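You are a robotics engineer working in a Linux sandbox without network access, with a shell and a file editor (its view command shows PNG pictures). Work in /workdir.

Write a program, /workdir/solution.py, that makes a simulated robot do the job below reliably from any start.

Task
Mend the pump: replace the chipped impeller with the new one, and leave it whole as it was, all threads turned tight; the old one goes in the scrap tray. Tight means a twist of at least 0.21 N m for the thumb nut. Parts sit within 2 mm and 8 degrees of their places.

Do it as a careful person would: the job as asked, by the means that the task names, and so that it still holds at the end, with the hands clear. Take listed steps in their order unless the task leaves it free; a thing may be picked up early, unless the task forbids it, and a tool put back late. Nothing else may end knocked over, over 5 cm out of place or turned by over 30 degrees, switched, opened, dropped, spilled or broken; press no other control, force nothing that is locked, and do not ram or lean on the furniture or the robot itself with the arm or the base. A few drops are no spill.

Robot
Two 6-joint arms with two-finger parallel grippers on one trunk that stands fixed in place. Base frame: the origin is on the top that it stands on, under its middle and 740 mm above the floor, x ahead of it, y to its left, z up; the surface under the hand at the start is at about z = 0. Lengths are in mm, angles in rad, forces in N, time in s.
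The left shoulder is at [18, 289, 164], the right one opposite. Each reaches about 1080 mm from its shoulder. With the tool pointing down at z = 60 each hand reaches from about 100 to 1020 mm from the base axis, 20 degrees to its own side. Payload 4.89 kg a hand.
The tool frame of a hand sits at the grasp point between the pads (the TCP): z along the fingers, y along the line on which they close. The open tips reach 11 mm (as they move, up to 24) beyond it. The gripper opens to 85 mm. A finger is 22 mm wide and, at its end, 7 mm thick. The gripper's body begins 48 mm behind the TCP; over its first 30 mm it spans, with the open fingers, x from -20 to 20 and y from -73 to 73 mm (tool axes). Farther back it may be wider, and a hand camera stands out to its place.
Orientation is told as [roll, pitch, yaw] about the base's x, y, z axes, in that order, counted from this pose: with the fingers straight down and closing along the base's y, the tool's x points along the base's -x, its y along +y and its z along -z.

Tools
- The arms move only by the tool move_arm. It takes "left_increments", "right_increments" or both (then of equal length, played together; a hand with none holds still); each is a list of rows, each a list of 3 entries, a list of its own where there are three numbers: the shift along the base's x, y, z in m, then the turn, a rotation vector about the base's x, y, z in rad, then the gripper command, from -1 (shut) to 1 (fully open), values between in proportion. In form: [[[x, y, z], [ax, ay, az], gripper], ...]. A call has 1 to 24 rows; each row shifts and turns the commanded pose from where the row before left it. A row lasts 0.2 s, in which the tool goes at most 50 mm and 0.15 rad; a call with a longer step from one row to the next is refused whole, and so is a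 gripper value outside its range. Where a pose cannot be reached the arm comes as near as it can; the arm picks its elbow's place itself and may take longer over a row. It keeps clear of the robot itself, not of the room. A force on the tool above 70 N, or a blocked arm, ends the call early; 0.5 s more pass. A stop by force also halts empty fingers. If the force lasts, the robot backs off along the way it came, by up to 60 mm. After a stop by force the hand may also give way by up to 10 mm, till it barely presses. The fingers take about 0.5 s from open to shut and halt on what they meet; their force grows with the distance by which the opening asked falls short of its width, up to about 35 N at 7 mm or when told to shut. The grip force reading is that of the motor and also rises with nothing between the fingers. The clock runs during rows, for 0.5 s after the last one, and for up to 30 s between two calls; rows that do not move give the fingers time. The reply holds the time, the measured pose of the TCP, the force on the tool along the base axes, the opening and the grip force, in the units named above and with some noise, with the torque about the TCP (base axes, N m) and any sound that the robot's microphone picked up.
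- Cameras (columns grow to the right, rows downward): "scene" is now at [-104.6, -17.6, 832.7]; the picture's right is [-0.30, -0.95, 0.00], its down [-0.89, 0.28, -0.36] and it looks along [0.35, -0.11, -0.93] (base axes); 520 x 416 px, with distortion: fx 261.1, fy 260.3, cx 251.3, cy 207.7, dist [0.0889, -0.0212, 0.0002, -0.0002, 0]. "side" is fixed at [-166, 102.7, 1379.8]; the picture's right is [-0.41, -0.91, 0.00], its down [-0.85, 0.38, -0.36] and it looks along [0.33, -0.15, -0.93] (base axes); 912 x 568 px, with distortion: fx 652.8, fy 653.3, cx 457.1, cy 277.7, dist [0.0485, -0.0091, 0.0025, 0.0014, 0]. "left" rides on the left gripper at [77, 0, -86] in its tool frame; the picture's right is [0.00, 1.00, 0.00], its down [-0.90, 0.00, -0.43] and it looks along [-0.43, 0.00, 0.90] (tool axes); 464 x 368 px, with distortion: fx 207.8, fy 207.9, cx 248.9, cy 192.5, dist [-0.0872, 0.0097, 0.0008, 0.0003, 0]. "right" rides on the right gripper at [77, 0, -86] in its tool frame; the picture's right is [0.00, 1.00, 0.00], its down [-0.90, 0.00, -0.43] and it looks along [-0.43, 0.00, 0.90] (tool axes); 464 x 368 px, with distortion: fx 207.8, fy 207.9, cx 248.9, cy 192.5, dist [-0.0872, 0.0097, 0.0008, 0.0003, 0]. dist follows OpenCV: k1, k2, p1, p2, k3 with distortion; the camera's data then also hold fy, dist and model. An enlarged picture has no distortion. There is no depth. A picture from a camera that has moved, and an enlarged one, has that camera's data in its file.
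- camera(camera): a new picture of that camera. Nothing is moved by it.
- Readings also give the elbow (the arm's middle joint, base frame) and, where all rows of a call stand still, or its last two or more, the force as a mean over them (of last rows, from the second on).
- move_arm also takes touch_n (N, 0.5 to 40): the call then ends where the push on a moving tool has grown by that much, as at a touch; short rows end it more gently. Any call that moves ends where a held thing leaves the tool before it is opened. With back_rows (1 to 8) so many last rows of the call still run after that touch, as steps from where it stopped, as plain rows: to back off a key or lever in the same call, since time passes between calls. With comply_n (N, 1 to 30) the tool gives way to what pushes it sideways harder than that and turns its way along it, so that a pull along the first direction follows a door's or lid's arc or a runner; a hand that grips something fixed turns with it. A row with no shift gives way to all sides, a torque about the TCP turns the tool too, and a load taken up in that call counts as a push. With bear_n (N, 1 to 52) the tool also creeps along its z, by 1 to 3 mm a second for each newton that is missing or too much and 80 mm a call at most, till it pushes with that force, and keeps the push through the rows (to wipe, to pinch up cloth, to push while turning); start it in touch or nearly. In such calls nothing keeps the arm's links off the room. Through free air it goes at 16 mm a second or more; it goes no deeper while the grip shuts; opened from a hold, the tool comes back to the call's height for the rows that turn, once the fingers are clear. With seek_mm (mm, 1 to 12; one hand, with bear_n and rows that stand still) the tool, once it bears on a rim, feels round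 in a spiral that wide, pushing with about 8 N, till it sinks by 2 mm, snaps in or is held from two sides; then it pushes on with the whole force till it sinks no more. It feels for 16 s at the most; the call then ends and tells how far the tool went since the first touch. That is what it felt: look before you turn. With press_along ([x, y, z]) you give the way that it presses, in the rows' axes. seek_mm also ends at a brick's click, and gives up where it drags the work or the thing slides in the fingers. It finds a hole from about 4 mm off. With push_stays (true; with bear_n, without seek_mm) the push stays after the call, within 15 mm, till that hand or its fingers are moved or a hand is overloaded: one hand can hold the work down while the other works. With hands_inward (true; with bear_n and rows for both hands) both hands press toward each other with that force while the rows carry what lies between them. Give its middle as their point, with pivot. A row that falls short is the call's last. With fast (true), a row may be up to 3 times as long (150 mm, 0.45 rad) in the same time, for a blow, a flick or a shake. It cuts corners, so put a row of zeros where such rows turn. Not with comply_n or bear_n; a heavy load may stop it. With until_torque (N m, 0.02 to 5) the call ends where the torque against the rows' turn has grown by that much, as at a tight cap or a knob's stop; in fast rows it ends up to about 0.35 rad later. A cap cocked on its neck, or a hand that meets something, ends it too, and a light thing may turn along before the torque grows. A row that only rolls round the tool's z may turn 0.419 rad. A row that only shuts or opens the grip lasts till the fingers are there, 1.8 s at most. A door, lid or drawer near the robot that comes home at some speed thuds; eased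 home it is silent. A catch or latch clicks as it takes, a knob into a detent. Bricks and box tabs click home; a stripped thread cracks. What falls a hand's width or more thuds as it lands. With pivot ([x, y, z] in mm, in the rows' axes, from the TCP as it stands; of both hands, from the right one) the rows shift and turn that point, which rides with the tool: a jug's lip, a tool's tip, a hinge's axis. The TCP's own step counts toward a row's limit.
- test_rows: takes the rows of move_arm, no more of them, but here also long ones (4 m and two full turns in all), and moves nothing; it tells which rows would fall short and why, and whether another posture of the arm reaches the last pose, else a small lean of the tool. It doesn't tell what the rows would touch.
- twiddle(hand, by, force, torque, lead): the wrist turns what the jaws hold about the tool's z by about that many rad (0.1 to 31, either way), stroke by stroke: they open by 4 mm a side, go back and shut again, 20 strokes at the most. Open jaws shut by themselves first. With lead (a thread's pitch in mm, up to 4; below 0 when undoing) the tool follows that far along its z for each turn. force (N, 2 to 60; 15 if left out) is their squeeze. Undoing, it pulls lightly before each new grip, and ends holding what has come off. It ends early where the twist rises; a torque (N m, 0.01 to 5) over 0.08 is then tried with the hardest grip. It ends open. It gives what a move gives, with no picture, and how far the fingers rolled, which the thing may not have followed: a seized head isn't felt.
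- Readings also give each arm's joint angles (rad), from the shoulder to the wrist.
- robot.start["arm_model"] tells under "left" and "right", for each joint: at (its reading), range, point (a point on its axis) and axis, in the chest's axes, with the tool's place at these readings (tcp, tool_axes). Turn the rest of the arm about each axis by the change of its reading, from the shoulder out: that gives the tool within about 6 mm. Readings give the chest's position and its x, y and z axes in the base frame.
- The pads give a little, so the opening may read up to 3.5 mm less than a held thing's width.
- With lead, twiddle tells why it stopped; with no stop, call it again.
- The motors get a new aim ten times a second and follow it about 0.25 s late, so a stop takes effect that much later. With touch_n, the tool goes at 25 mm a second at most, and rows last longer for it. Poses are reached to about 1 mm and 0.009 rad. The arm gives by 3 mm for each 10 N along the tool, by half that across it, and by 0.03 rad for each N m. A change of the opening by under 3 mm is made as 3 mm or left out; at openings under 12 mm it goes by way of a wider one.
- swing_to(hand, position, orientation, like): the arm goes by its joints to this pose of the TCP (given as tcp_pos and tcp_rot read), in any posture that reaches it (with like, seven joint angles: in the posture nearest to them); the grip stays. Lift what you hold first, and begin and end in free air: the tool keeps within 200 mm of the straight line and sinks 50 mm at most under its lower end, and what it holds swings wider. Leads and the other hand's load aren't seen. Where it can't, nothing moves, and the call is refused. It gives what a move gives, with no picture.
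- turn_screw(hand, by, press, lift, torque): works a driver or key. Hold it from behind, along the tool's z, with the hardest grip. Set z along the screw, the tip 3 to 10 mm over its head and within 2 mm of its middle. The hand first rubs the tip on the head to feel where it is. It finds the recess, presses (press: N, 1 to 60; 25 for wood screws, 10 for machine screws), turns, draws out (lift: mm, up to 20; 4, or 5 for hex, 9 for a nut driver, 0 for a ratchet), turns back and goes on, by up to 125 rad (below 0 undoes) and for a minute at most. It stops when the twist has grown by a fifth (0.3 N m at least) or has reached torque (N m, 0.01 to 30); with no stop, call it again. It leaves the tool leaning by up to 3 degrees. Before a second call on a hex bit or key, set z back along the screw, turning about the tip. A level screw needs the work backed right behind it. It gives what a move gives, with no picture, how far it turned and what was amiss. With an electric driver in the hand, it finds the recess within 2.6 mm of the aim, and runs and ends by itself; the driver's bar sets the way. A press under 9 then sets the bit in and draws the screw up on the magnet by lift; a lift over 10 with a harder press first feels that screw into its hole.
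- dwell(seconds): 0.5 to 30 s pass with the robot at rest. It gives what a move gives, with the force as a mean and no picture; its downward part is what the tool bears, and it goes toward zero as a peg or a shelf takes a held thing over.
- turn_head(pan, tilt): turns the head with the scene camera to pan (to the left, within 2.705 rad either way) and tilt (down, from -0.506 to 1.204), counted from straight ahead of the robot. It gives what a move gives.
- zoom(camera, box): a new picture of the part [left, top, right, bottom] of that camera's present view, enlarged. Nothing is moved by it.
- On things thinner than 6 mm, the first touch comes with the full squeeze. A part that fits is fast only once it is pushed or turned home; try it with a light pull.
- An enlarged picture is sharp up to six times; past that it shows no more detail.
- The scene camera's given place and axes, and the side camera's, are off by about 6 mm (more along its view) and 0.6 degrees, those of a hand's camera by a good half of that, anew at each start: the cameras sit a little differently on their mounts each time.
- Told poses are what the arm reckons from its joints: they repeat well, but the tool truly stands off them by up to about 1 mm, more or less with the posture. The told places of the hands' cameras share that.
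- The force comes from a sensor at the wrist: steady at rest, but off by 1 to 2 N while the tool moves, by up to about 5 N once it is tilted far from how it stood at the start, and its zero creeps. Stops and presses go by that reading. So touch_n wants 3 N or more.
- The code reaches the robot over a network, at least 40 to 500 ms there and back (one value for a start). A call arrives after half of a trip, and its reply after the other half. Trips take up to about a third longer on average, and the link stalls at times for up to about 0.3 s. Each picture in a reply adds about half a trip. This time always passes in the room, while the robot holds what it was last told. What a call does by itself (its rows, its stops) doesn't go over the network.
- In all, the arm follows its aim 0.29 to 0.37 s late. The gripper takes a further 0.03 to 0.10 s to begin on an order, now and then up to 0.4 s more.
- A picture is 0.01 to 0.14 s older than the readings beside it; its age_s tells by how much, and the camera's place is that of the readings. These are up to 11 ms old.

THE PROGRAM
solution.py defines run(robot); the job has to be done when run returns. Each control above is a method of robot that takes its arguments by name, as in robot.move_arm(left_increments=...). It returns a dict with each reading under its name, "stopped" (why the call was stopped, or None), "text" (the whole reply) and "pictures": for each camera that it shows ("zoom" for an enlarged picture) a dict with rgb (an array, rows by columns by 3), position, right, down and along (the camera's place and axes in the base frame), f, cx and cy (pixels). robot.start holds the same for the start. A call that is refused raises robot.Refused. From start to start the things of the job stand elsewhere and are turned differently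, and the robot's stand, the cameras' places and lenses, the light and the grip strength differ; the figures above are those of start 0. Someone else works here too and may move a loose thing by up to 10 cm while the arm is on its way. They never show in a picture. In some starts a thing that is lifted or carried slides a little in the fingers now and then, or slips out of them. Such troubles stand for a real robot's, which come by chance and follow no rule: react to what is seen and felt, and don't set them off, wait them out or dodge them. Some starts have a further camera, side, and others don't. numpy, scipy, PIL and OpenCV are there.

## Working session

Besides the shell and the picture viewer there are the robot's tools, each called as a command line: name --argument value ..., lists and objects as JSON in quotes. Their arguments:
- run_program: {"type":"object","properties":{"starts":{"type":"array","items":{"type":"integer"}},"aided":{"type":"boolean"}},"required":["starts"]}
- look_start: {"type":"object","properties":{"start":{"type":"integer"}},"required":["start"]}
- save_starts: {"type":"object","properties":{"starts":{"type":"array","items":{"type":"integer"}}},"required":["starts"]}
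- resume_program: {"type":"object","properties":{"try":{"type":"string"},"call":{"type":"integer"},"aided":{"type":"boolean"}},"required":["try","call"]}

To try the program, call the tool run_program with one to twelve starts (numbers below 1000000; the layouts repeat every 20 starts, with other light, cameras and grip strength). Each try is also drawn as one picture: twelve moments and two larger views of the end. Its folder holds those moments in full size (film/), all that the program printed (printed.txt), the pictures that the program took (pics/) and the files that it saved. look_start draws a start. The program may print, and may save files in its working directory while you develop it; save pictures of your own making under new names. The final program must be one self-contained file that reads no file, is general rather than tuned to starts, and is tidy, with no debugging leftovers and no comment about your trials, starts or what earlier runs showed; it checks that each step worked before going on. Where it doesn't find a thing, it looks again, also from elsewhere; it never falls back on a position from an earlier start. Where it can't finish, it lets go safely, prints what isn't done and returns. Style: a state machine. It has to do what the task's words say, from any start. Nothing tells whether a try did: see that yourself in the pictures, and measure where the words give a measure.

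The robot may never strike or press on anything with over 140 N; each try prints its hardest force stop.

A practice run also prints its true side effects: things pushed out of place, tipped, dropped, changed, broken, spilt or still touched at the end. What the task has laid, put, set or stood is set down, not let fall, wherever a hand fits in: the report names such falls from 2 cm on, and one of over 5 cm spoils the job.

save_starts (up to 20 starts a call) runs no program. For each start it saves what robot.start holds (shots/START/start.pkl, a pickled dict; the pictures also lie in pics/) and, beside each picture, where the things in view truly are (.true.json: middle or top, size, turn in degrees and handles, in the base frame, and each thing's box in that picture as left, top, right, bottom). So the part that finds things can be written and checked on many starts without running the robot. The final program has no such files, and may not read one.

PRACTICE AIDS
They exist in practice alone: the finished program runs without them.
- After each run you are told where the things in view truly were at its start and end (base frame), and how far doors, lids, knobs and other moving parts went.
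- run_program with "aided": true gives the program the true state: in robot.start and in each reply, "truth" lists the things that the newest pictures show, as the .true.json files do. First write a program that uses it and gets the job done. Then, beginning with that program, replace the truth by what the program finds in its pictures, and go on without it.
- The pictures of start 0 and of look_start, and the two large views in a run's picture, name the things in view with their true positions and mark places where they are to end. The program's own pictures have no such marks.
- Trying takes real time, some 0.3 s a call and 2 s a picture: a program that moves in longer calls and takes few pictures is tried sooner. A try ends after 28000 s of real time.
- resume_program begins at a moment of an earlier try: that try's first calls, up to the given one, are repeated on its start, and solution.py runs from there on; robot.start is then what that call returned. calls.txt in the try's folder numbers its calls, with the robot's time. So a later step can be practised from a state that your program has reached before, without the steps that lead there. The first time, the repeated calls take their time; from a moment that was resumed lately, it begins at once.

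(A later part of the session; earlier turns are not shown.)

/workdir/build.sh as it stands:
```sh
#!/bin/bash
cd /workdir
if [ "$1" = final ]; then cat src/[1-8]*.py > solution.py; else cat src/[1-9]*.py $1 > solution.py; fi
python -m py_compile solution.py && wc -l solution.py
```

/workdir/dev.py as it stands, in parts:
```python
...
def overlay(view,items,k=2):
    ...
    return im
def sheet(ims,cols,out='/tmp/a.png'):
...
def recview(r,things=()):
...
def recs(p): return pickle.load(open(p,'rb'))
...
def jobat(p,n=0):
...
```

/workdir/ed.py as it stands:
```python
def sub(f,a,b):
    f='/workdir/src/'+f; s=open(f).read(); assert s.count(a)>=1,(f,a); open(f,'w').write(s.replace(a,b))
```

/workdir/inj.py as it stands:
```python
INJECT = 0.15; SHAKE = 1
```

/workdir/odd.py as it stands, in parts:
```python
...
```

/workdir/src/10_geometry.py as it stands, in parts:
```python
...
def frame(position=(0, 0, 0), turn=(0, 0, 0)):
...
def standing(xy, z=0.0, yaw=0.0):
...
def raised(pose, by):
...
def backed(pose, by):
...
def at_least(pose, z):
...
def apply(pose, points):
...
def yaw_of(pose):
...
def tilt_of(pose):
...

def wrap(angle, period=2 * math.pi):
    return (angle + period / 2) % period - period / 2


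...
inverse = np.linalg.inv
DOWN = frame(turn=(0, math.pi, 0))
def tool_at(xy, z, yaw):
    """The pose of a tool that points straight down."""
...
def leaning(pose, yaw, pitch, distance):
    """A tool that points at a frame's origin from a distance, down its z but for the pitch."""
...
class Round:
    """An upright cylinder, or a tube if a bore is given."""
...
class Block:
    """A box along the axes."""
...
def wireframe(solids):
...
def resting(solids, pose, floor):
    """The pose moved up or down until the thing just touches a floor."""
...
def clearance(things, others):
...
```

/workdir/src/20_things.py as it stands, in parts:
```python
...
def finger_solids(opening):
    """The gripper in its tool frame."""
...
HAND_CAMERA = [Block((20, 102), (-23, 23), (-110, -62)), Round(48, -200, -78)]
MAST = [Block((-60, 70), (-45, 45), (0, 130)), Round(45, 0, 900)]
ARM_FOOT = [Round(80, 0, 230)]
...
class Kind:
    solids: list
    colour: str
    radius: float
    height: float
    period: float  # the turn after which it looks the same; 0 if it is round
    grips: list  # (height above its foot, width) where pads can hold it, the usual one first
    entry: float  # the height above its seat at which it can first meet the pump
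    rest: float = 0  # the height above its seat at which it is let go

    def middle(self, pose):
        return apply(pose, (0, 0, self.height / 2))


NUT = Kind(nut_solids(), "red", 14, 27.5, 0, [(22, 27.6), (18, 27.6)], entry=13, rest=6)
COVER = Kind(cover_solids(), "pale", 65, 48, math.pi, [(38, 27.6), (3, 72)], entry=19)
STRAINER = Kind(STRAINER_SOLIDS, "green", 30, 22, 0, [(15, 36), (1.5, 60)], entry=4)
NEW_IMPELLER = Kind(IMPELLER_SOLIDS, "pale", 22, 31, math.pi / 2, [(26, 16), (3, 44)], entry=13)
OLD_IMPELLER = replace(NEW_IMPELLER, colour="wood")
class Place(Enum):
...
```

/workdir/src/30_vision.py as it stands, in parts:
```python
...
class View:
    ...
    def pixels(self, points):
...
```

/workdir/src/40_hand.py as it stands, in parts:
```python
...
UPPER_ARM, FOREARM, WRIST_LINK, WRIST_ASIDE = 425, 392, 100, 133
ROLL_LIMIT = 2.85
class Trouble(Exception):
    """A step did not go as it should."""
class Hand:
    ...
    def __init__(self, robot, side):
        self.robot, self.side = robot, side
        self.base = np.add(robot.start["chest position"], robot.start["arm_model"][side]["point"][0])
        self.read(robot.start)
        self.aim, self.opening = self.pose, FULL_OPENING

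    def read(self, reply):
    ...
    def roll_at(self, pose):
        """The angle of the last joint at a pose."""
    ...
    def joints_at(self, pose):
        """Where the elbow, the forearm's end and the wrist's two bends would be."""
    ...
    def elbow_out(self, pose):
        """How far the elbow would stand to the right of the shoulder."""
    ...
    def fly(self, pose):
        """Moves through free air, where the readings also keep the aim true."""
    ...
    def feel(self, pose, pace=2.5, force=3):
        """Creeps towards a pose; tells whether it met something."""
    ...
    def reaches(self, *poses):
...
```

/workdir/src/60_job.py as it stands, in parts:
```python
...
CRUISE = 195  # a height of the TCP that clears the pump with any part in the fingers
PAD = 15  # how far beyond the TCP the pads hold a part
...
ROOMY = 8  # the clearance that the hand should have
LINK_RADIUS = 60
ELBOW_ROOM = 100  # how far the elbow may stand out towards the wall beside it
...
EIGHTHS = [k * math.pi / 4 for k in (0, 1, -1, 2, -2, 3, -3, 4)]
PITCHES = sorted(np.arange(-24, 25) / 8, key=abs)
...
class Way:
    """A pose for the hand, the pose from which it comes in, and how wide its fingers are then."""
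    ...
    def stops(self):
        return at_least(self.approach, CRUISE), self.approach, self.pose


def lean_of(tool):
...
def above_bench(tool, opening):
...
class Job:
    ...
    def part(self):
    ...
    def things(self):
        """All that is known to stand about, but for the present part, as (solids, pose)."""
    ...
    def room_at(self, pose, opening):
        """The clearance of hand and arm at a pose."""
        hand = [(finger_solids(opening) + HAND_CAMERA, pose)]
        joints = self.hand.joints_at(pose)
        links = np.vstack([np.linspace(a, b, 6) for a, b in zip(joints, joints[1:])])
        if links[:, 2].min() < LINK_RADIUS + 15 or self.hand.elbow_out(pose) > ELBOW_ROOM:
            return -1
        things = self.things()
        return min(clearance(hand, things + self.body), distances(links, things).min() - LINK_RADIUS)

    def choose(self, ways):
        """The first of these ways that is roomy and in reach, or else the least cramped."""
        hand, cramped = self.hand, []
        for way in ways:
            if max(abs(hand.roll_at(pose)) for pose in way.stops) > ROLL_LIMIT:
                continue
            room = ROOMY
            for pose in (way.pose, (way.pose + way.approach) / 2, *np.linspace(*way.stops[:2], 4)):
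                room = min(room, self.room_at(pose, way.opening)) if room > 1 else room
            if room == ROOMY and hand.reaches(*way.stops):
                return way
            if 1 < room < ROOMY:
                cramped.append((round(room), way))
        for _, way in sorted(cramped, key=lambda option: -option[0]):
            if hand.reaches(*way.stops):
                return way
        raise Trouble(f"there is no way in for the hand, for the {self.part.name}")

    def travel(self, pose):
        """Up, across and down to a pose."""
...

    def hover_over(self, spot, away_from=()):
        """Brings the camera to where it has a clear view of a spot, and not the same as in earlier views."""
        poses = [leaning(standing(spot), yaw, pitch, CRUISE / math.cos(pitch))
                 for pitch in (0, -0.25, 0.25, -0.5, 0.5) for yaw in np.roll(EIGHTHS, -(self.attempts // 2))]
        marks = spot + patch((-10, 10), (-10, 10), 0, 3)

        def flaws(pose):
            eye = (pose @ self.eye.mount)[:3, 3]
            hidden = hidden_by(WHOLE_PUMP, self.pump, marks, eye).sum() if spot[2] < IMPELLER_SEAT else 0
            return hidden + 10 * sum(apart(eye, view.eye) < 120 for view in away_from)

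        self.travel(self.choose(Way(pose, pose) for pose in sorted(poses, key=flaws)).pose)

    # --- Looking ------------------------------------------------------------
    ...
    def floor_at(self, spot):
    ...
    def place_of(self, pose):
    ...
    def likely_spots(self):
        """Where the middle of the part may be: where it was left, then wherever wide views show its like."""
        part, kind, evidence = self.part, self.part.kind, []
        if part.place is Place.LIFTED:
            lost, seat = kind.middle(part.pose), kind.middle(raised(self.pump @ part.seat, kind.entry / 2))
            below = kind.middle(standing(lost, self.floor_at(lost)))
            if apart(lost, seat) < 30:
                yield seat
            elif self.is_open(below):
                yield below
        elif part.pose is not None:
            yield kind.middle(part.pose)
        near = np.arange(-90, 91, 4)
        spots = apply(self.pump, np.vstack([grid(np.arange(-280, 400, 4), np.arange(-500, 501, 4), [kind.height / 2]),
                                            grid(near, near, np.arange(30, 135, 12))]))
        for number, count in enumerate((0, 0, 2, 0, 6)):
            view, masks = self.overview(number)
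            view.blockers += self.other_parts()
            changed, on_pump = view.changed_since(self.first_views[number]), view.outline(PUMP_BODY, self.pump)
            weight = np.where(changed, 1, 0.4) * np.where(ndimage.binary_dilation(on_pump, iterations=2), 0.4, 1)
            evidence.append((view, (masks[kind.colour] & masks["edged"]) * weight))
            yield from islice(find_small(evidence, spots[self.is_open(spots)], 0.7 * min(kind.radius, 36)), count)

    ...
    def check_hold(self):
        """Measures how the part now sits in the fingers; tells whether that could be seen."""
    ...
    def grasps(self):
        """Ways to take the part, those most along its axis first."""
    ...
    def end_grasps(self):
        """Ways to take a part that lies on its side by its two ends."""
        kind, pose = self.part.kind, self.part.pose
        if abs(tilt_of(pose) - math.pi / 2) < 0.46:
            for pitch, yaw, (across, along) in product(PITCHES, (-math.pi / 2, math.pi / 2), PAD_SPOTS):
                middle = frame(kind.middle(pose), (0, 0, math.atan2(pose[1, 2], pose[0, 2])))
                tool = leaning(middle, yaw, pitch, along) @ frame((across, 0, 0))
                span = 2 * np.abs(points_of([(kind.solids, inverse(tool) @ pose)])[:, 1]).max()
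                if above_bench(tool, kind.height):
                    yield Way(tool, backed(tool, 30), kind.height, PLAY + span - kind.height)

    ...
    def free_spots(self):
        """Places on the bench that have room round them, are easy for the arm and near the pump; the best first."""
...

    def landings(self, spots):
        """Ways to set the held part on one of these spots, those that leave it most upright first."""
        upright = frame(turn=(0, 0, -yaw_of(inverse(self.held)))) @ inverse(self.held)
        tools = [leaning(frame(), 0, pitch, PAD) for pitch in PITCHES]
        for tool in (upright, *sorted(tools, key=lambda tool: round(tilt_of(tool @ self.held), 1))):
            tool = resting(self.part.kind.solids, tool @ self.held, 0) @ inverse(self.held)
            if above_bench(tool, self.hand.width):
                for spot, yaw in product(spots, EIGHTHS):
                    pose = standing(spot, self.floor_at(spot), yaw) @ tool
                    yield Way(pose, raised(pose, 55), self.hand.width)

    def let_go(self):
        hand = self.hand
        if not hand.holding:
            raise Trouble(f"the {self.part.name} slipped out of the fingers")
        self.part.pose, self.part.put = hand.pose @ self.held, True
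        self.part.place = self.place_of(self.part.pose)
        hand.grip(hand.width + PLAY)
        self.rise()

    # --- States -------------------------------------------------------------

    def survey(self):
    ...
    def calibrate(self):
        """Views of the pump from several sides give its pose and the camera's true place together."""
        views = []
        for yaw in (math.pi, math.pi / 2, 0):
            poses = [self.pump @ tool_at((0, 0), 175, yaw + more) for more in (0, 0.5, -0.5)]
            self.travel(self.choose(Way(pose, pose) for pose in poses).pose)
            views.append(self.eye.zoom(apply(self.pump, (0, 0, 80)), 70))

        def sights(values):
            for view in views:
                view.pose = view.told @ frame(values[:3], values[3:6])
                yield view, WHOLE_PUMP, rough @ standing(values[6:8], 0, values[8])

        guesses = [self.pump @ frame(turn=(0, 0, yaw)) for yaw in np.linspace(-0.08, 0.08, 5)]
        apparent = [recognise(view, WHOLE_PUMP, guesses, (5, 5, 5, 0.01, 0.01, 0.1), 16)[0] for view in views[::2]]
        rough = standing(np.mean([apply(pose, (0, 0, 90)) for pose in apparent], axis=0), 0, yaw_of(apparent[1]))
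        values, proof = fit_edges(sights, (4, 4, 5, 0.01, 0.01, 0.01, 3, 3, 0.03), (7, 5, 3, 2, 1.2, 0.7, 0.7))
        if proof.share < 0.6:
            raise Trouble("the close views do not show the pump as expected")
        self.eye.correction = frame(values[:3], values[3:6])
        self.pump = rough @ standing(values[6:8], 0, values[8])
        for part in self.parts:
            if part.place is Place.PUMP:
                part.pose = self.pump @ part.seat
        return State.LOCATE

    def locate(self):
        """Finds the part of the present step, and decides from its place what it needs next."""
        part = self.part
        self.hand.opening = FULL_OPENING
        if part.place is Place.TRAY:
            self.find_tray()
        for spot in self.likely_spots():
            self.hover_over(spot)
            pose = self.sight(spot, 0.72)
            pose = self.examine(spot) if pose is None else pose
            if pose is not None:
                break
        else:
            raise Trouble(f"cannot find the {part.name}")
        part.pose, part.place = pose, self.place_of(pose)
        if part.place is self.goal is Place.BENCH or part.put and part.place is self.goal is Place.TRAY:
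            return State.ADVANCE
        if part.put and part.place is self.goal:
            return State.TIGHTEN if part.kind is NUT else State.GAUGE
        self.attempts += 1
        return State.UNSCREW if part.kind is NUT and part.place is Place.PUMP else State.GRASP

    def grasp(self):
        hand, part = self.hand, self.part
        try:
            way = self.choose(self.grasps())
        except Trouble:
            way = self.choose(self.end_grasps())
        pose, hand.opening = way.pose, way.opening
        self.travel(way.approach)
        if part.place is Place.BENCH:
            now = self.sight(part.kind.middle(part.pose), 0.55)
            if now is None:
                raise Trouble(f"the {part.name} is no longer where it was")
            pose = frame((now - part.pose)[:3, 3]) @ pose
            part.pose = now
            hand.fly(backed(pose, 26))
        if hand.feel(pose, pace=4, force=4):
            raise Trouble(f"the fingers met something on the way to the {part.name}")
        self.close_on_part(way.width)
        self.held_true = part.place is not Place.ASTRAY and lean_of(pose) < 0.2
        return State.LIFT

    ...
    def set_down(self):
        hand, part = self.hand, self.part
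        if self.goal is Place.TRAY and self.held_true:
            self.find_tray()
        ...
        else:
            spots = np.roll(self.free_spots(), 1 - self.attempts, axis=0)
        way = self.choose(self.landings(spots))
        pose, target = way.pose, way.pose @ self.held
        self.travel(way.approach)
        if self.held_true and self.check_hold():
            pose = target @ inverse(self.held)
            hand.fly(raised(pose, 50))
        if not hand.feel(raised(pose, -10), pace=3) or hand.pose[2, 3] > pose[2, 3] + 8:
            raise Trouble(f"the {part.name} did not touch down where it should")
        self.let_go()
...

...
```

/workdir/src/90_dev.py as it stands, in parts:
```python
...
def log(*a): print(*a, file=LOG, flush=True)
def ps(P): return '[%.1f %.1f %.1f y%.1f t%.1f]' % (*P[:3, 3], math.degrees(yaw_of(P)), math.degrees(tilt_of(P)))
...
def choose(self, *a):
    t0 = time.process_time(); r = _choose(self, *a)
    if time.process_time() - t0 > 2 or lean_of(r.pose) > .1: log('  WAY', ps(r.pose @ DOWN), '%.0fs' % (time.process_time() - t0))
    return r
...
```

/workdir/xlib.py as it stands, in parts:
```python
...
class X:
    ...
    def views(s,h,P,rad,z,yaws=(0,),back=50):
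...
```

View /tmp/a.png

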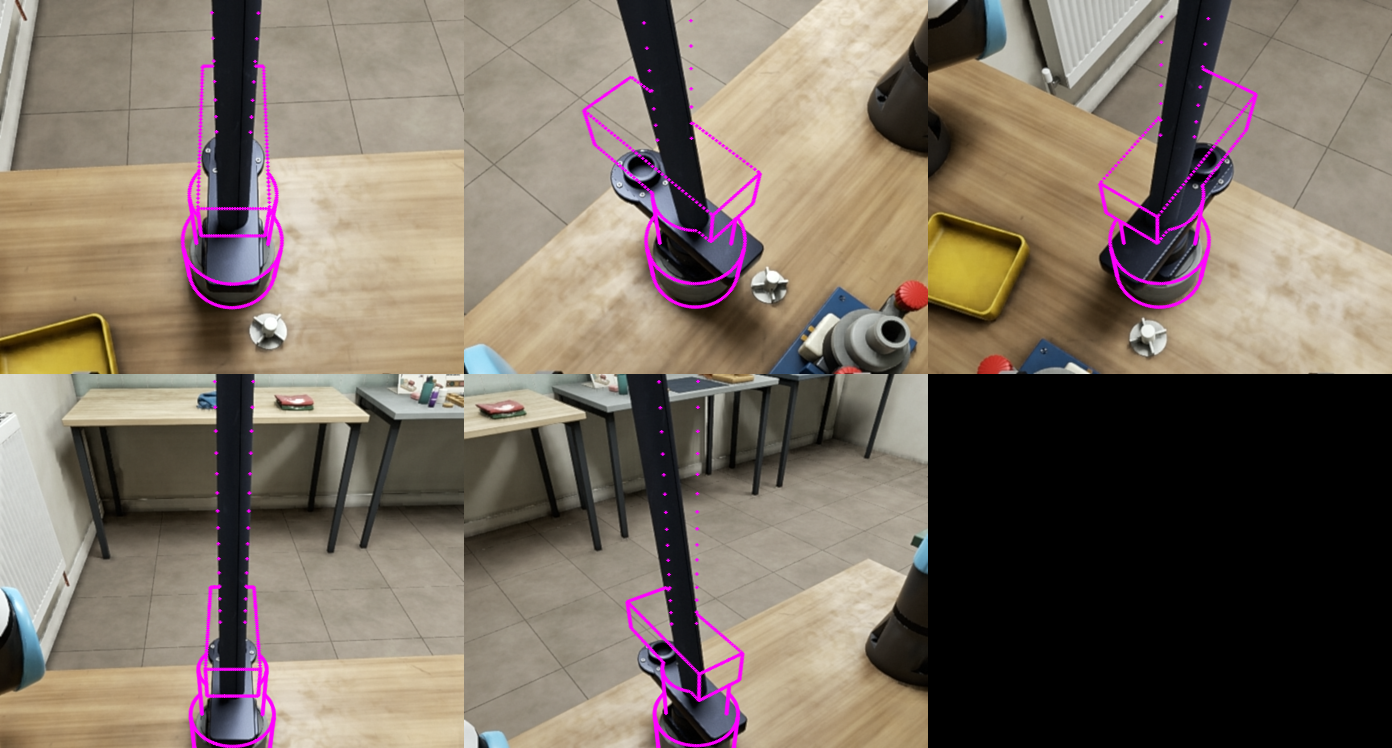

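```bash
cd /workdir && cat > /tmp/a.py <<'E'
exec(open('/workdir/dev.py').read())
REC,P=recs('data/rec022_16.pkl'); V=[recview(P[n]) for n in (30,35,40,45,50)]
def tri(*obs): 
    r=least_squares(lambda p:np.concatenate([V[i].pixels(p)-(u,v) for i,u,v in obs]),[0,0,100.]); print(r.x,np.abs(r.fun).max())
tri((0,262,284),(1,301,248),(2,212,284)); tri((0,206,284),(1,266,281),(2,171,257)); tri((1,177,170),(2,280,163)); tri((1,231,222),(2,237,222)); tri((1,181,0),(2,275,0))
M=[Round(51,0,75),Block((-150,71),(-29,29),(75,118)),Round(36,75,125,(-115,0)),Block((-70,12),(-18,18),(118,500))]
sheet([overlay(v,[(M,frame())],1) for v in V[:3]],3)
E
python /tmp/a.py
```

```text
[ 71.325  26.534 105.423] 2.047230463648475
[ 70.503 -25.323 104.404] 1.4631525409220103
[-86.615   3.867 107.622] 1.1864271860880535
[-4.596  3.027 96.076] 1.3613954522483027
[-44.529   1.587 290.15 ] 2.307396049409931
```

View /tmp/a.png

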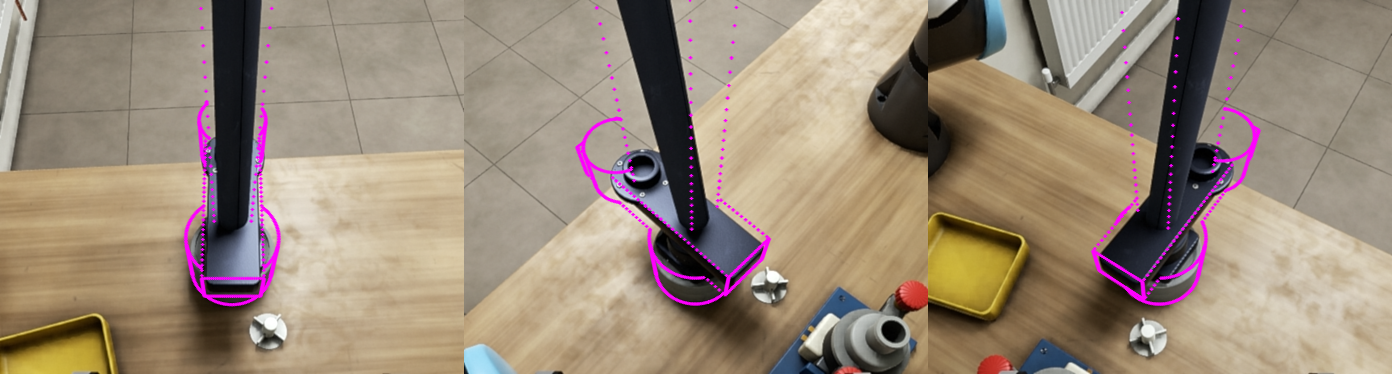

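```bash
cd /workdir && python - <<'E'
from ed import sub
J='60_job.py'
sub('20_things.py', "MAST = [Block((-60, 70), (-45, 45), (0, 130)), Round(45, 0, 900)]", "MAST = [Round(50, 0, 75), Block((-120, 71), (-27, 27), (75, 106)), Block((-120, 12), (-16, 16), (106, 900))]")
sub('20_things.py', '''    entry: float  #''', '''    steady: float  # the tilt from which it falls back onto its foot
    entry: float  #''')
sub('20_things.py', "(18, 27.6)], entry", "(18, 27.6)], steady=0.28, entry")
sub('20_things.py', "(3, 72)], entry", "(3, 72)], steady=0.95, entry")
sub('20_things.py', "(1.5, 60)], entry", "(1.5, 60)], steady=1.0, entry")
sub('20_things.py', "(3, 44)], entry", "(3, 44)], steady=0.85, entry")
sub(J, '''        if links[:, 2].min() < LINK_RADIUS + 15 or self.hand.elbow_out(pose) > ELBOW_ROOM:
            return -1
''', '''        stretched = np.linalg.norm(joints[1] - self.hand.base) > UPPER_ARM + FOREARM - 12
        if stretched or links[:, 2].min() < LINK_RADIUS + 15 or self.hand.elbow_out(pose) > ELBOW_ROOM:
            return -1
''')
sub(J, '''    def choose(self, ways):
        """The first of these ways that is roomy and in reach, or else the least cramped."""
        hand, cramped = self.hand, []
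        for way in ways:
            if max(abs(hand.roll_at(pose)) for pose in way.stops) > ROLL_LIMIT:
                continue
            room = ROOMY
            for pose in (way.pose, (way.pose + way.approach) / 2, *np.linspace(*way.stops[:2], 4)):
                room = min(room, self.room_at(pose, way.opening)) if room > 1 else room
            if room == ROOMY and hand.reaches(*way.stops):
                return way
            if 1 < room < ROOMY:
                cramped.append((round(room), way))
        for _, way in sorted(cramped, key=lambda option: -option[0]):
            if hand.reaches(*way.stops):
                return way
        raise Trouble(f"there is no way in for the hand, for the {self.part.name}")
''', '''    def room_along(self, way):
        """The least clearance on a way, counted up to what is roomy."""
        room = ROOMY * all(abs(self.hand.roll_at(pose)) <= ROLL_LIMIT for pose in way.stops)
        for pose in (way.pose, (way.pose + way.approach) / 2, *np.linspace(*way.stops[:2], 4)):
            room = min(room, self.room_at(pose, way.opening)) if room > 1 else room
        return room

    def choose(self, ways):
        """The first of these ways that is roomy and in reach, else the least cramped, else None."""
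        cramped = []
        for way in ways:
            room = self.room_along(way)
            if room == ROOMY and self.hand.reaches(*way.stops):
                return way
            if 1 < room < ROOMY:
                cramped.append((round(room), way))
        cramped.sort(key=lambda option: -option[0])
        return next((way for _, way in cramped if self.hand.reaches(*way.stops)), None)
''')
sub(J, '''        return at_least(self.approach, CRUISE), self.approach, self.pose
''', '''        """Poses that must be in reach, the last one with a margin."""
        return at_least(self.approach, CRUISE), self.approach, raised(self.pose, -8)
''')
sub(J, '''        """Brings the camera to where it has a clear view of a spot, and not the same as in earlier views."""''',
 '''        """Brings the camera to a clear view of a spot, unlike the earlier views; tells whether it could."""''')
sub(J, '''        self.travel(self.choose(Way(pose, pose) for pose in sorted(poses, key=flaws)).pose)
''', '''        return self.visit(sorted(poses, key=flaws))
''')
sub(J, '''    def hover_over(''', '''    def visit(self, poses):
        """Goes to the first of these poses that is open to the hand; tells whether there is one."""
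        way = self.choose(Way(pose, pose) for pose in poses)
        if way:
            self.travel(way.pose)
        return bool(way)

    def hover_over(''')
sub(J, '''            poses = [self.pump @ tool_at((0, 0), 175, yaw + more) for more in (0, 0.5, -0.5)]
            self.travel(self.choose(Way(pose, pose) for pose in poses).pose)
''', '''            if not self.visit(self.pump @ tool_at((0, 0), 175, yaw + more) for more in (0, 0.5, -0.5)):
                raise Trouble("the hand cannot get over the pump")
''')
sub(J, '''        for spot in self.likely_spots():
            self.hover_over(spot)
''', '''        for spot in filter(self.hover_over, self.likely_spots()):
''')
sub(J, '''        try:
            way = self.choose(self.grasps())
        except Trouble:
            way = self.choose(self.end_grasps())
''', '''        way = self.choose(self.grasps()) or self.choose(self.end_grasps())
        if not way:
            raise Trouble(f"there is no way to take the {part.name}")
''')
sub(J, '''        way = self.choose(self.landings(spots))
        pose, target = way.pose, way.pose @ self.held
        self.travel(way.approach)
        if self.held_true and self.check_hold():
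            pose = target @ inverse(self.held)
            hand.fly(raised(pose, 50))
        if not hand.feel(raised(pose, -10), pace=3) or hand.pose[2, 3] > pose[2, 3] + 8:
''', '''        way, planned = self.choose(self.landings(spots)), self.held
        if not way:
            raise Trouble(f"there is no way to set the {part.name} down")
        self.travel(way.approach)
        if self.held_true and self.check_hold():
            points = wireframe(part.kind.solids)
            if np.linalg.norm(apply(self.held, points) - apply(planned, points), axis=1).mean() > 3:
                raise Trouble(f"the {part.name} has shifted in the fingers")
        if not hand.feel(raised(way.pose, -10), pace=3) or hand.pose[2, 3] > way.pose[2, 3] + 8:
''')
sub(J, "np.arange(-500, 501, 4)", "np.arange(-640, 641, 4)")
import re
s=open('src/'+J).read()
a=s.index("    def landings("); b=s.index("    def let_go(")
s=s[:a]+'''    def landings(self, spots):
        """Ways to set the held part on one of these spots: to stand, or else to lie handy for a better grasp."""
        kind, held = self.part.kind, self.held

        def tilt_left(tool):
            tilt = tilt_of(tool @ held)
            return tilt if tilt < kind.steady else max(tilt, 1.8)

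        def handy(pose):
            grasp = leaning(frame(kind.middle(pose)), heading_of(pose), 0.6, PAD)
            return self.room_along(Way(grasp, backed(grasp, 30), kind.grips[0][1])) == ROOMY

        tools = sorted((leaning(frame(), 0, pitch, PAD) for pitch in PITCHES), key=tilt_left)
        for tool in (frame(turn=(0, 0, -yaw_of(inverse(held)))) @ inverse(held), *tools):
            tool = resting(kind.solids, tool @ held, 0) @ inverse(held)
            if above_bench(tool, self.hand.width):
                for spot, yaw in product(spots, EIGHTHS):
                    pose = standing(spot, self.floor_at(spot), yaw) @ tool
                    if tilt_left(tool) < kind.steady or handy(pose @ held):
                        yield Way(pose, raised(pose, 55), self.hand.width)

'''+s[b:]
s=s.replace("middle = frame(kind.middle(pose), (0, 0, math.atan2(pose[1, 2], pose[0, 2])))\n                tool = leaning(middle, yaw,", "tool = leaning(frame(kind.middle(pose)), heading_of(pose) + yaw,")
open('src/'+J,'w').write(s)
sub('10_geometry.py', "def wrap(", '''def heading_of(pose):
    """The direction in which a frame's z leans."""
    return math.atan2(pose[1, 2], pose[0, 2])


def wrap(''')
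sub('90_dev.py', "if time.process_time() - t0 > 2 or lean_of", "if r is None: log('  WAY none')\n    elif time.process_time() - t0 > 2 or lean_of")
E
cat > /tmp/u.py <<'E'
exec(open('/workdir/dev.py').read())
import time
REC,P=recs('data/rec021_16.pkl'); J=jobat(P[max(P)],16); p=J.part; p.place=Place.BENCH
t=frame((337.4,307.7,194.8),Rotation.from_euler('xyz',(0,-.381,-1.735)).as_rotvec())@DOWN
print('span',np.linalg.norm(J.hand.joints_at(t)[1]-J.hand.base))
def chain(J):
  p=J.part
  for k in range(4):
    t0=time.time(); p.place=J.place_of(p.pose); w=J.choose(J.grasps()) or J.choose(J.end_grasps())
    if not w: print('  no way'); return
    J.held=inverse(w.pose)@p.pose; J.hand.width=w.width
    if lean_of(w.pose)<.2 and p.place is not Place.ASTRAY: print('  good grasp',ps(w.pose@DOWN),J.room_along(w)); return
    l=J.choose(J.landings(J.free_spots())); q=l.pose@J.held
    print('  ',ps(p.pose),'grasp',ps(w.pose@DOWN),'%.0f'%J.room_along(w),'land',ps(l.pose@DOWN),'tilt %.0f'%math.degrees(tilt_of(q)),'%.0fs'%(time.time()-t0))
    tl=0 if tilt_of(q)<p.kind.steady else 67 if p.kind is NUT else 120
    p.pose=resting(p.kind.solids,standing(q[:3,3],0,heading_of(q))@frame(turn=(0,math.radians(tl),0)),0)
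chain(J)
for f,s in (('021_18',18),('020_14',14),('021_17',17)):
    REC,P=recs(f'data/rec{f}.pkl')
    for r in [r for r in REC if r['f']=='fallen' and r['share']>.6][slice(0,3) if s==17 else slice(-1,None)]:
        J=jobat(P[r['n']],s); J.part.pose=r['pose']; print(f); chain(J)
E
python /tmp/u.py
```

```text
span 816.9037709190794
  good grasp [87.7 45.0 40.9 y-128.8 t7.2] 8
021_18
  no way
020_14
   [401.4 2.2 15.8 y-83.6 t87.4] grasp [394.5 -12.4 37.4 y6.5 t0.0] 7 land [210.0 150.0 34.7 y135.0 t0.0] tilt 87 9s
   [194.3 146.3 6.3 y45.0 t67.0] grasp [210.4 169.0 34.2 y-141.9 t40.1] 8 land [330.0 74.3 36.2 y-90.0 t28.6] tilt 0 0s
  good grasp [330.0 90.0 37.0 y14.5 t0.0] 8
021_17
   [237.7 184.2 26.6 y-3.8 t179.6] grasp [245.9 189.4 27.3 y-147.6 t8.4] 8 land [240.0 232.8 35.5 y-90.0 t28.6] tilt 143 21s
   [240.0 225.5 6.3 y90.0 t67.0] grasp [240.0 253.5 27.7 y-90.0 t31.2] 8 land [210.0 248.8 34.2 y90.0 t35.8] tilt 0 0s
  good grasp [210.0 240.0 37.0 y-0.0 t0.0] 8
021_17
   [366.7 264.9 6.6 y-48.6 t67.5] grasp [371.1 251.0 34.0 y139.7 t43.3] 8 land [210.0 238.1 35.0 y-90.0 t7.2] tilt 100 4s
   [210.0 212.0 6.3 y90.0 t67.0] grasp [210.0 240.0 27.7 y-90.0 t31.2] 8 land [210.0 248.8 34.2 y90.0 t35.8] tilt 0 0s
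  good grasp [210.0 240.0 37.0 y-0.0 t0.0] 8
021_17
   [383.6 249.5 13.9 y-43.7 t90.7] grasp [387.5 238.5 30.6 y136.0 t54.4] 8 land [240.0 232.8 35.1 y-90.0 t28.6] tilt 115 23s
   [240.0 216.2 6.3 y90.0 t67.0] grasp [240.0 244.3 27.7 y-90.0 t31.2] 8 land [210.0 248.8 34.2 y90.0 t35.8] tilt 0 0s
  good grasp [210.0 240.0 37.0 y-0.0 t0.0] 8
```

```bash
cd /workdir && cat > /tmp/v.py <<'E'
exec(open('/workdir/dev.py').read())
REC,P=recs('data/rec021_18.pkl'); r=[r for r in REC if r['f']=='fallen' and r['share']>.6][-1]
J=jobat(P[r['n']],18); J.part.pose=r['pose']; J.part.place=Place.ASTRAY; print(ps(r['pose']),math.degrees(heading_of(r['pose'])),[t['centre'] for t in P[r['n']]['truth'] if 'nut' in t['name']])
for g in (J.grasps,J.end_grasps):
  out=[]
  for w in g():
    h=[(finger_solids(w.opening)+HAND_CAMERA,w.pose)]
    out.append((round(clearance(h,J.body),1),round(clearance(h,J.things()),1),round(J.room_at(w.pose,w.opening)),round(J.hand.roll_at(w.pose),1),ps(w.pose@DOWN)))
  print(len(out)); [print(*o) for o in sorted(out)[::-1][:6]]
E
python /tmp/v.py
```

```text
[78.7 29.7 6.1 y-124.6 t67.4] -124.93672809327218 [[71.0, 19.0, 12.0], [231.0, 40.0, 104.0]]
663
4.4 12.7 4 -2.9 [78.7 29.8 28.3 y-124.9 t25.7]
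3.8 -31.4 -36 -0.2 [83.4 25.8 27.7 y48.3 t70.4]
3.2 -30.8 -37 -0.2 [82.7 25.8 26.0 y48.3 t70.4]
2.8 13.0 3 -2.9 [77.7 28.4 28.0 y-124.9 t25.7]
1.8 -31.3 -31 -0.2 [82.4 23.9 29.6 y48.3 t63.6]
1.4 -31.9 -32 -0.2 [81.9 24.1 27.9 y48.3 t63.6]
136
-0.9 12.8 -1 0.7 [85.5 9.4 26.1 y-34.9 t71.6]
-1.3 11.3 -1 0.7 [85.1 9.7 24.3 y-34.9 t71.6]
-2.6 20.2 -3 0.9 [83.9 10.5 28.1 y-34.9 t64.5]
-2.8 18.7 -3 0.9 [83.7 10.7 26.3 y-34.9 t64.5]
-3.2 15.6 -3 0.9 [83.3 11.0 22.8 y-34.9 t64.5]
-4.2 22.7 -4 1.1 [82.1 11.8 28.1 y-34.9 t57.3]
```

```bash
cd /workdir && python - <<'E'
import pickle
print(pickle.load(open('shots/0/start.pkl','rb'))['arm_model']['right']['range'])
from ed import sub
J='60_job.py'
sub(J, "abs(self.hand.roll_at(pose)) <= ROLL_LIMIT for", "abs(self.hand.roll_at(pose)) < ROLL_LIMIT + 0.15 for")
sub(J, '''        for tool in (frame(turn=(0, 0, -yaw_of(inverse(held)))) @ inverse(held), *tools):
''', '''        upright = frame(turn=(0, 0, -yaw_of(inverse(held)))) @ inverse(held)
        for anyhow, tool in product((False, True), (upright, *tools)):
''')
sub(J, "if tilt_left(tool) < kind.steady or handy(pose @ held):", "if anyhow or tilt_left(tool) < kind.steady or handy(pose @ held):")
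E
./build.sh inj.py
```

```text
[[-2.96706, 2.96706], [-1.65806, 1.95477], [0.0, 0.0], [0.03491, 2.86234], [-1.15192, 4.76475], [-2.96706, 2.96706], [-3.05433, 3.05433]]
1557 solution.py
```

run_program --starts '[16,17,18,19,20]' --aided true

```text
start 16: the program ran to its end; ended at 931 s after 483 calls; force stops 0; side effects: none; picture: runs/023_start16/film.png
truly, at the start (base frame, mm): new impeller middle [87.0, 44.0, 16.0], turned 52.0 degrees; pump cover middle [209.0, 26.0, 108.0], turned -86.0 degrees; thumb nut middle [205.0, 80.0, 104.0], turned -86.0 degrees; thumb nut middle [212.0, -28.0, 104.0], turned -86.0 degrees; chipped impeller middle [209.0, 26.0, 80.0], turned -86.0 degrees; pump scrap top [143.0, -196.0, 4.0], turned -73.0 degrees; pump leaflet middle [477.0, 20.0, 133.0], turned -92.0 degrees
truly, at the end (base frame, mm): new impeller middle [209.0, 26.0, 79.0], turned -176.0 degrees; fluff strainer middle [208.0, 26.0, 91.0], turned -88.0 degrees; pump cover middle [490.0, 352.0, 24.0], turned 99.0 degrees; thumb nut middle [150.0, 210.0, 14.0], turned 180.0 degrees; thumb nut middle [241.0, 180.0, 14.0], turned -28.0 degrees; chipped impeller middle [150.0, -168.0, 20.0], turned -1.0 degrees; pump scrap top [143.0, -196.0, 4.0], turned -73.0 degrees; pump leaflet middle [478.0, 20.0, 133.0], turned -92.0 degrees
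@69 LIFT: INJECTED slip of right thumb nut
@127 LIFT: INJECTED slip of left thumb nut
@161 SET_DOWN: INJECTED slip of cover
@178 GRASP: the fingers met something on the way to the cover
@191 GRASP: the fingers met something on the way to the cover
@217 GRASP: the fingers met something on the way to the cover
@290 SET_DOWN: INJECTED slip of strainer
@304 LIFT: INJECTED slip of chipped impeller
@344 LOCATE: the arm falls short of where it is sent
@362 LIFT: INJECTED slip of new impeller
@409 SEAT: INJECTED slip of strainer
@447 GRASP: the fingers missed the cover
@465 GRASP: there is no way to take the cover
@468 GRASP: there is no way to take the cover
Not done: the cover is still to be put on its seat in the pump.
Not done: the right thumb nut is still to be put on its seat in the pump.
Not done: the left thumb nut is still to be put on its seat in the pump.

start 17: the program ran to its end; ended at 818 s after 410 calls; force stops 0; side effects: none; picture: runs/023_start17/film.png
truly, at the start (base frame, mm): new impeller middle [117.0, 264.0, 16.0], turned -66.0 degrees; fluff strainer middle [168.0, 96.0, 91.0], turned -92.0 degrees; pump cover middle [168.0, 96.0, 108.0], turned -92.0 degrees; thumb nut middle [170.0, 150.0, 104.0], turned -92.0 degrees; thumb nut middle [166.0, 42.0, 104.0], turned -92.0 degrees; pump scrap top [174.0, -114.0, 4.0], turned -85.0 degrees; pump leaflet middle [432.0, -25.0, 133.0], turned -87.0 degrees
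truly, at the end (base frame, mm): new impeller middle [115.0, 265.0, 16.0], turned -67.0 degrees; fluff strainer middle [160.0, 237.0, 11.0], turned 124.0 degrees; pump cover middle [270.0, 390.0, 24.0], turned -90.0 degrees; thumb nut middle [390.0, 240.0, 14.0], turned 26.0 degrees; thumb nut middle [270.0, 240.0, 14.0], turned -65.0 degrees; chipped impeller middle [271.0, -15.0, 14.0], turned 68.0 degrees; pump scrap top [174.0, -114.0, 4.0], turned -85.0 degrees; pump leaflet middle [432.0, -25.0, 133.0], turned -87.0 degrees; scrap tray middle [174.0, -114.0, 14.0], turned -85.0 degrees
@67 SET_DOWN: INJECTED slip of right thumb nut
@125 SET_DOWN: INJECTED slip of left thumb nut
@172 LIFT: INJECTED slip of cover
@205 SET_DOWN: INJECTED slip of strainer
@255 SET_DOWN: INJECTED slip of chipped impeller
@323 SET_DOWN: stopped in row 4 (right hand): the held thing left the tool
@337 GRASP: the fingers missed the chipped impeller
@352 GRASP: the fingers missed the chipped impeller
@367 GRASP: the fingers missed the chipped impeller
@382 GRASP: the fingers missed the chipped impeller
@397 GRASP: the fingers missed the chipped impeller
Not done: the chipped impeller is still to be put in the scrap tray.
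Not done: the new impeller is still to be put on its seat in the pump.
Not done: the strainer is still to be put on its seat in the pump.
Not done: the cover is still to be put on its seat in the pump.
Not done: the right thumb nut is still to be put on its seat in the pump.
Not done: the left thumb nut is still to be put on its seat in the pump.

start 18: the program ran to its end; ended at 1186 s after 647 calls; force stops 0; side effects: pump impeller old was dropped, not set down; picture: runs/023_start18/film.png
truly, at the start (base frame, mm): new impeller middle [350.0, 103.0, 16.0], turned 123.0 degrees; pump cover middle [235.0, 94.0, 108.0], turned -95.0 degrees; thumb nut middle [239.0, 148.0, 104.0], turned -95.0 degrees; thumb nut middle [231.0, 40.0, 104.0], turned -95.0 degrees; chipped impeller middle [235.0, 94.0, 80.0], turned -95.0 degrees; pump scrap top [297.0, -162.0, 4.0], turned -55.0 degrees; pump leaflet middle [555.0, -26.0, 133.0], turned -95.0 degrees; scrap tray middle [297.0, -162.0, 14.0], turned -55.0 degrees
truly, at the end (base frame, mm): new impeller middle [235.0, 94.0, 79.0], turned 86.0 degrees; fluff strainer middle [235.0, 94.0, 91.0], turned -95.0 degrees; pump cover middle [235.0, 94.0, 108.0], turned -95.0 degrees; thumb nut middle [239.0, 148.0, 104.0], turned -71.0 degrees; thumb nut middle [231.0, 40.0, 104.0], turned -148.0 degrees; chipped impeller middle [297.0, -163.0, 20.0], turned 0.0 degrees; pump scrap top [297.0, -162.0, 4.0], turned -55.0 degrees; pump leaflet middle [555.0, -26.0, 133.0], turned -95.0 degrees; scrap tray middle [297.0, -162.0, 14.0], turned -55.0 degrees
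@74 SET_DOWN: INJECTED slip of right thumb nut
@218 SET_DOWN: INJECTED slip of cover
@234 SET_DOWN: INJECTED slip of strainer
@269 SET_DOWN: INJECTED slip of chipped impeller
@347 LIFT: INJECTED slip of new impeller
@390 LIFT: INJECTED slip of strainer
@430 LIFT: INJECTED slip of cover
@470 LIFT: INJECTED slip of right thumb nut
@568 SEAT: INJECTED slip of left thumb nut

start 19: the program ran to its end; ended at 1102 s after 556 calls; force stops 0; side effects: none; picture: runs/023_start19/film.png
truly, at the start (base frame, mm): new impeller middle [432.0, -31.0, 16.0], turned -130.0 degrees; pump cover middle [320.0, 35.0, 108.0], turned -95.0 degrees; thumb nut middle [324.0, 89.0, 104.0], turned -95.0 degrees; thumb nut middle [315.0, -19.0, 104.0], turned -95.0 degrees; chipped impeller middle [320.0, 35.0, 80.0], turned -95.0 degrees; pump scrap top [222.0, -226.0, 4.0], turned -62.0 degrees; pump leaflet middle [647.0, -64.0, 133.0], turned -97.0 degrees; scrap tray middle [222.0, -226.0, 14.0], turned -62.0 degrees
truly, at the end (base frame, mm): new impeller middle [320.0, 35.0, 79.0], turned -5.0 degrees; fluff strainer middle [319.0, 36.0, 91.0], turned -98.0 degrees; pump cover middle [320.0, 36.0, 108.0], turned -95.0 degrees; thumb nut middle [324.0, 89.0, 104.0], turned 48.0 degrees; thumb nut middle [315.0, -19.0, 104.0], turned 120.0 degrees; chipped impeller middle [224.0, -229.0, 20.0], turned -90.0 degrees; pump scrap top [222.0, -226.0, 4.0], turned -62.0 degrees
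@68 LIFT: INJECTED slip of right thumb nut
@149 SET_DOWN: INJECTED slip of left thumb nut
@184 SET_DOWN: INJECTED slip of strainer
@213 LIFT: INJECTED slip of chipped impeller
@254 SEAT: INJECTED slip of new impeller
@337 SEAT: INJECTED slip of strainer
@379 SEAT: INJECTED slip of cover
@478 SEAT: INJECTED slip of left thumb nut

start 20: the program ran to its end; ended at 1099 s after 659 calls; force stops 0; side effects: pump impeller old was dropped, not set down; picture: runs/023_start20/film.png
truly, at the start (base frame, mm): new impeller middle [125.0, 156.0, 16.0], turned -28.0 degrees; pump cover middle [261.0, 27.0, 108.0], turned -85.0 degrees; thumb nut middle [256.0, 80.0, 104.0], turned -85.0 degrees; thumb nut middle [266.0, -27.0, 104.0], turned -85.0 degrees; chipped impeller middle [261.0, 27.0, 80.0], turned -85.0 degrees; pump scrap top [268.0, -287.0, 4.0], turned -120.0 degrees; pump leaflet middle [513.0, 126.0, 133.0], turned -76.0 degrees; scrap tray middle [268.0, -287.0, 14.0], turned -120.0 degrees
truly, at the end (base frame, mm): new impeller middle [261.0, 27.0, 80.0], turned 6.0 degrees; pump cover middle [262.0, 27.0, 108.0], turned -84.0 degrees; thumb nut middle [256.0, 80.0, 104.0], turned -171.0 degrees; thumb nut middle [266.0, -27.0, 104.0], turned -24.0 degrees; chipped impeller middle [267.0, -287.0, 20.0], turned -180.0 degrees; pump scrap top [269.0, -286.0, 4.0], turned -120.0 degrees; pump leaflet middle [513.0, 126.0, 133.0], turned -76.0 degrees
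@70 SET_DOWN: INJECTED slip of right thumb nut
@125 LIFT: INJECTED slip of left thumb nut
@156 LIFT: INJECTED slip of cover
@191 SET_DOWN: the strainer has shifted in the fingers
@196 SET_DOWN: INJECTED slip of strainer
@213 SET_DOWN: INJECTED slip of chipped impeller
@280 GRASP: the new impeller is no longer where it was
@312 SEAT: INJECTED slip of new impeller
@352 LIFT: INJECTED slip of strainer
@391 LIFT: INJECTED slip of cover
@430 LIFT: INJECTED slip of right thumb nut
@524 SEAT: INJECTED slip of left thumb nut
```

```bash
cd /workdir; for s in 16 17 18 19 20; do cp runs/023_start$s/rec.pkl data/rec023_$s.pkl; cp runs/023_start$s/log.txt data/log023_$s.txt; done; c() { sed -E 's/ +/ /g' | cut -c1-${1:-175}; }; python odd.py runs/023_start16 | sed -n '/slip of cover/,$p' | grep -v -E "^ (SEE.*(strainer|impeller)|SPOT)|195.0 y|INJ"; grep -E "^    (178|191|217|34[2-4]|44[5-7]) " data/log023_16.txt | c
```

```text
 SEE 170 cover [383.8 277.5 0.0 y-79.5 t0.0] s0.20 1s e [7.8 2.5 0. ] y-22 t117 <LOCATE t300>
 FALLEN 174 cover [378.6 295.4 34.3 y-111.9 t117.3] s0.80 spot [369.7 275.8 24. ] 18s e [-0.6 -0.7 -0.7] y-22 t117 <LOCATE t300>
 WAY [367.6 258.4 34.0 y73.3 t15.7] 3s <GRASP t327>
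!!! TROUBLE the fingers met something on the way to the cover 
 SEE 183 cover [383.3 279.1 -0.0 y-120.8 t0.0] s0.22 1s e [7.3 4.1 1. ] y-21 t117 <LOCATE t358>
 FALLEN 187 cover [379.5 296.5 33.3 y-111.5 t116.8] s0.77 spot [375.4 274.3 23.3] 18s e [ 0.2 0.3 -0.5] y-21 t117 <LOCATE t358>
 WAY [368.4 259.5 33.3 y73.3 t15.6] 3s <GRASP t364>
!!! TROUBLE the fingers met something on the way to the cover 
 SEE 196 cover [390.3 278.2 -0.0 y-129.6 t0.0] s0.24 1s e [13.3 2.2 1. ] y-21 t117 <LOCATE t393>
 FALLEN 200 cover [379.8 295.6 37.0 y-110.2 t116.8] s0.49 spot [376.2 275.3 22.5] 18s e [-0.7 -1.5 3.2] y-21 t117 <LOCATE t393>
 SEE 209 cover [377.9 283.6 0.0 y-123.2 t0.0] s0.22 1s e [0.9 7.6 1. ] y-21 t117 <LOCATE t393>
 FALLEN 213 cover [380.1 296.8 33.7 y-111.8 t116.8] s0.78 spot [369.7 275.8 24. ] 20s e [-0.3 -0.4 -0.1] y-21 t117 <LOCATE t393>
 WAY [368.8 259.8 33.7 y73.0 t15.6] 3s <GRASP t441>
!!! TROUBLE the fingers met something on the way to the cover 
 SEE 222 cover [379.2 283.5 0.0 y-123.4 t0.0] s0.25 1s e [1.2 6.5 1. ] y-21 t117 <LOCATE t473>
 FALLEN 226 cover [381.7 297.2 34.4 y-111.3 t118.7] s0.48 spot [376.7 275.6 22.9] 17s e [-0. -0.5 -0.1] y-21 t117 <LOCATE t473>
 SEE 235 cover [378.3 283.2 0.0 y-126.0 t0.0] s0.26 1s e [0.3 6.2 1. ] y-21 t117 <LOCATE t473>
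 FALLEN 239 cover [381.1 297.9 33.4 y-111.4 t116.9] s0.81 spot [377.7 276.3 24. ] 18s e [-0.1 -0.3 -0.5] y-21 t117 <LOCATE t473>
 WAY [368.7 258.0 35.1 y73.4 t15.6] 3s <GRASP t521>
 WAY [436.5 360.0 67.3 y180.0 t64.5] 1s <SET_DO t553>
 SEE 262 cover [426.5 364.5 -0.0 y-10.5 t0.0] s0.26 1s e [16.5 -0.5 -0. ] y98 t0 <LOCATE t568>
 FALLEN 266 cover [411.4 359.4 -3.7 y-173.3 t13.6] s0.36 spot [440.7 360. 42.7] 25s e [ 3.9 -0.6 -4.4] y98 t0 <LOCATE t568>
 WAY [156.2 -168.0 49.6 y-0.0 t21.5] 2s <SET_DO t675>
!!! TROUBLE the arm falls short of where it is sent 
 WAY [87.3 45.6 40.9 y-128.8 t7.2] 0s <GRASP t727>
 WAY [87.9 45.9 40.9 y-128.7 t7.2] 0s <GRASP t755>
 WAY [404.4 364.2 52.0 y7.4 t21.5] 0s <GRASP t865>
!!! TROUBLE the fingers missed the cover 
 SEE 452 cover [423.4 367.1 -0.0 y33.0 t0.0] s0.05 1s e [-66.6 15.1 -0. ] y99 t0 <LOCATE t879>
 FALLEN 456 cover [458.3 362.0 55.3 y133.1 t120.3] s0.19 spot [410.1 364.6 24. ] 18s e [-52.1 13.7 19.2] y99 t0 <LOCATE t879>
 WAY none <GRASP t922>
 WAY none <GRASP t922>
!!! TROUBLE there is no way to take the cover 
 WAY none <GRASP t926>
 WAY none <GRASP t926>
!!! TROUBLE there is no way to take the cover 
 178 move t355 8 {'touch_n': 4} [361.5, 258.6, 57.1] [-0.262, -0.066, 1.293] F [0.9, 0.3, 0.9] Tz -0.01 w 38.4 0.6 TOUCH 
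 191 move t390 8 {'touch_n': 4} [362.1, 260.6, 58.1] [-0.269, -0.056, 1.297] F [1.0, 0.2, 1.1] Tz 0.01 w 37.5 0.6 TOUCH 
 217 move t470 8 {'touch_n': 4} [361.8, 260.0, 57.5] [-0.267, -0.056, 1.286] F [1.0, -0.2, 0.2] Tz -0.01 w 37.5 0.1 TOUCH 
 342 move t715 7 [148.1, -216.8, 369.9] [-0.002, -0.246, 1.573] F [-0.2, -0.1, -0.4] Tz 0.0 w 85.2 0.0 
 343 move t716 5 [148.0, -217.4, 214.1] [0.0, -0.246, 1.573] F [-0.2, 0.0, -0.2] Tz -0.02 w 85.2 0.1 
 344 move t717 2 [148.0, -217.3, 214.1] [-0.002, -0.246, 1.571] F [0.0, -0.1, 0.0] Tz 0.0 w 85.2 0.1 
 445 move t872 2 [395.7, 363.0, 76.3] [0.002, -0.376, 0.129] F [0.9, -0.2, -0.3] Tz 0.0 w 44.3 0.1 
 446 move t874 7 {'touch_n': 4} [404.2, 364.1, 52.0] [0.002, -0.376, 0.129] F [1.0, -0.5, -0.2] Tz 0.02 w 44.3 0.1 
 447 move t876 1 [404.2, 364.0, 51.9] [0.002, -0.376, 0.129] F [1.0, -0.5, 0.1] Tz 0.02 w 0.0 33.8 
```

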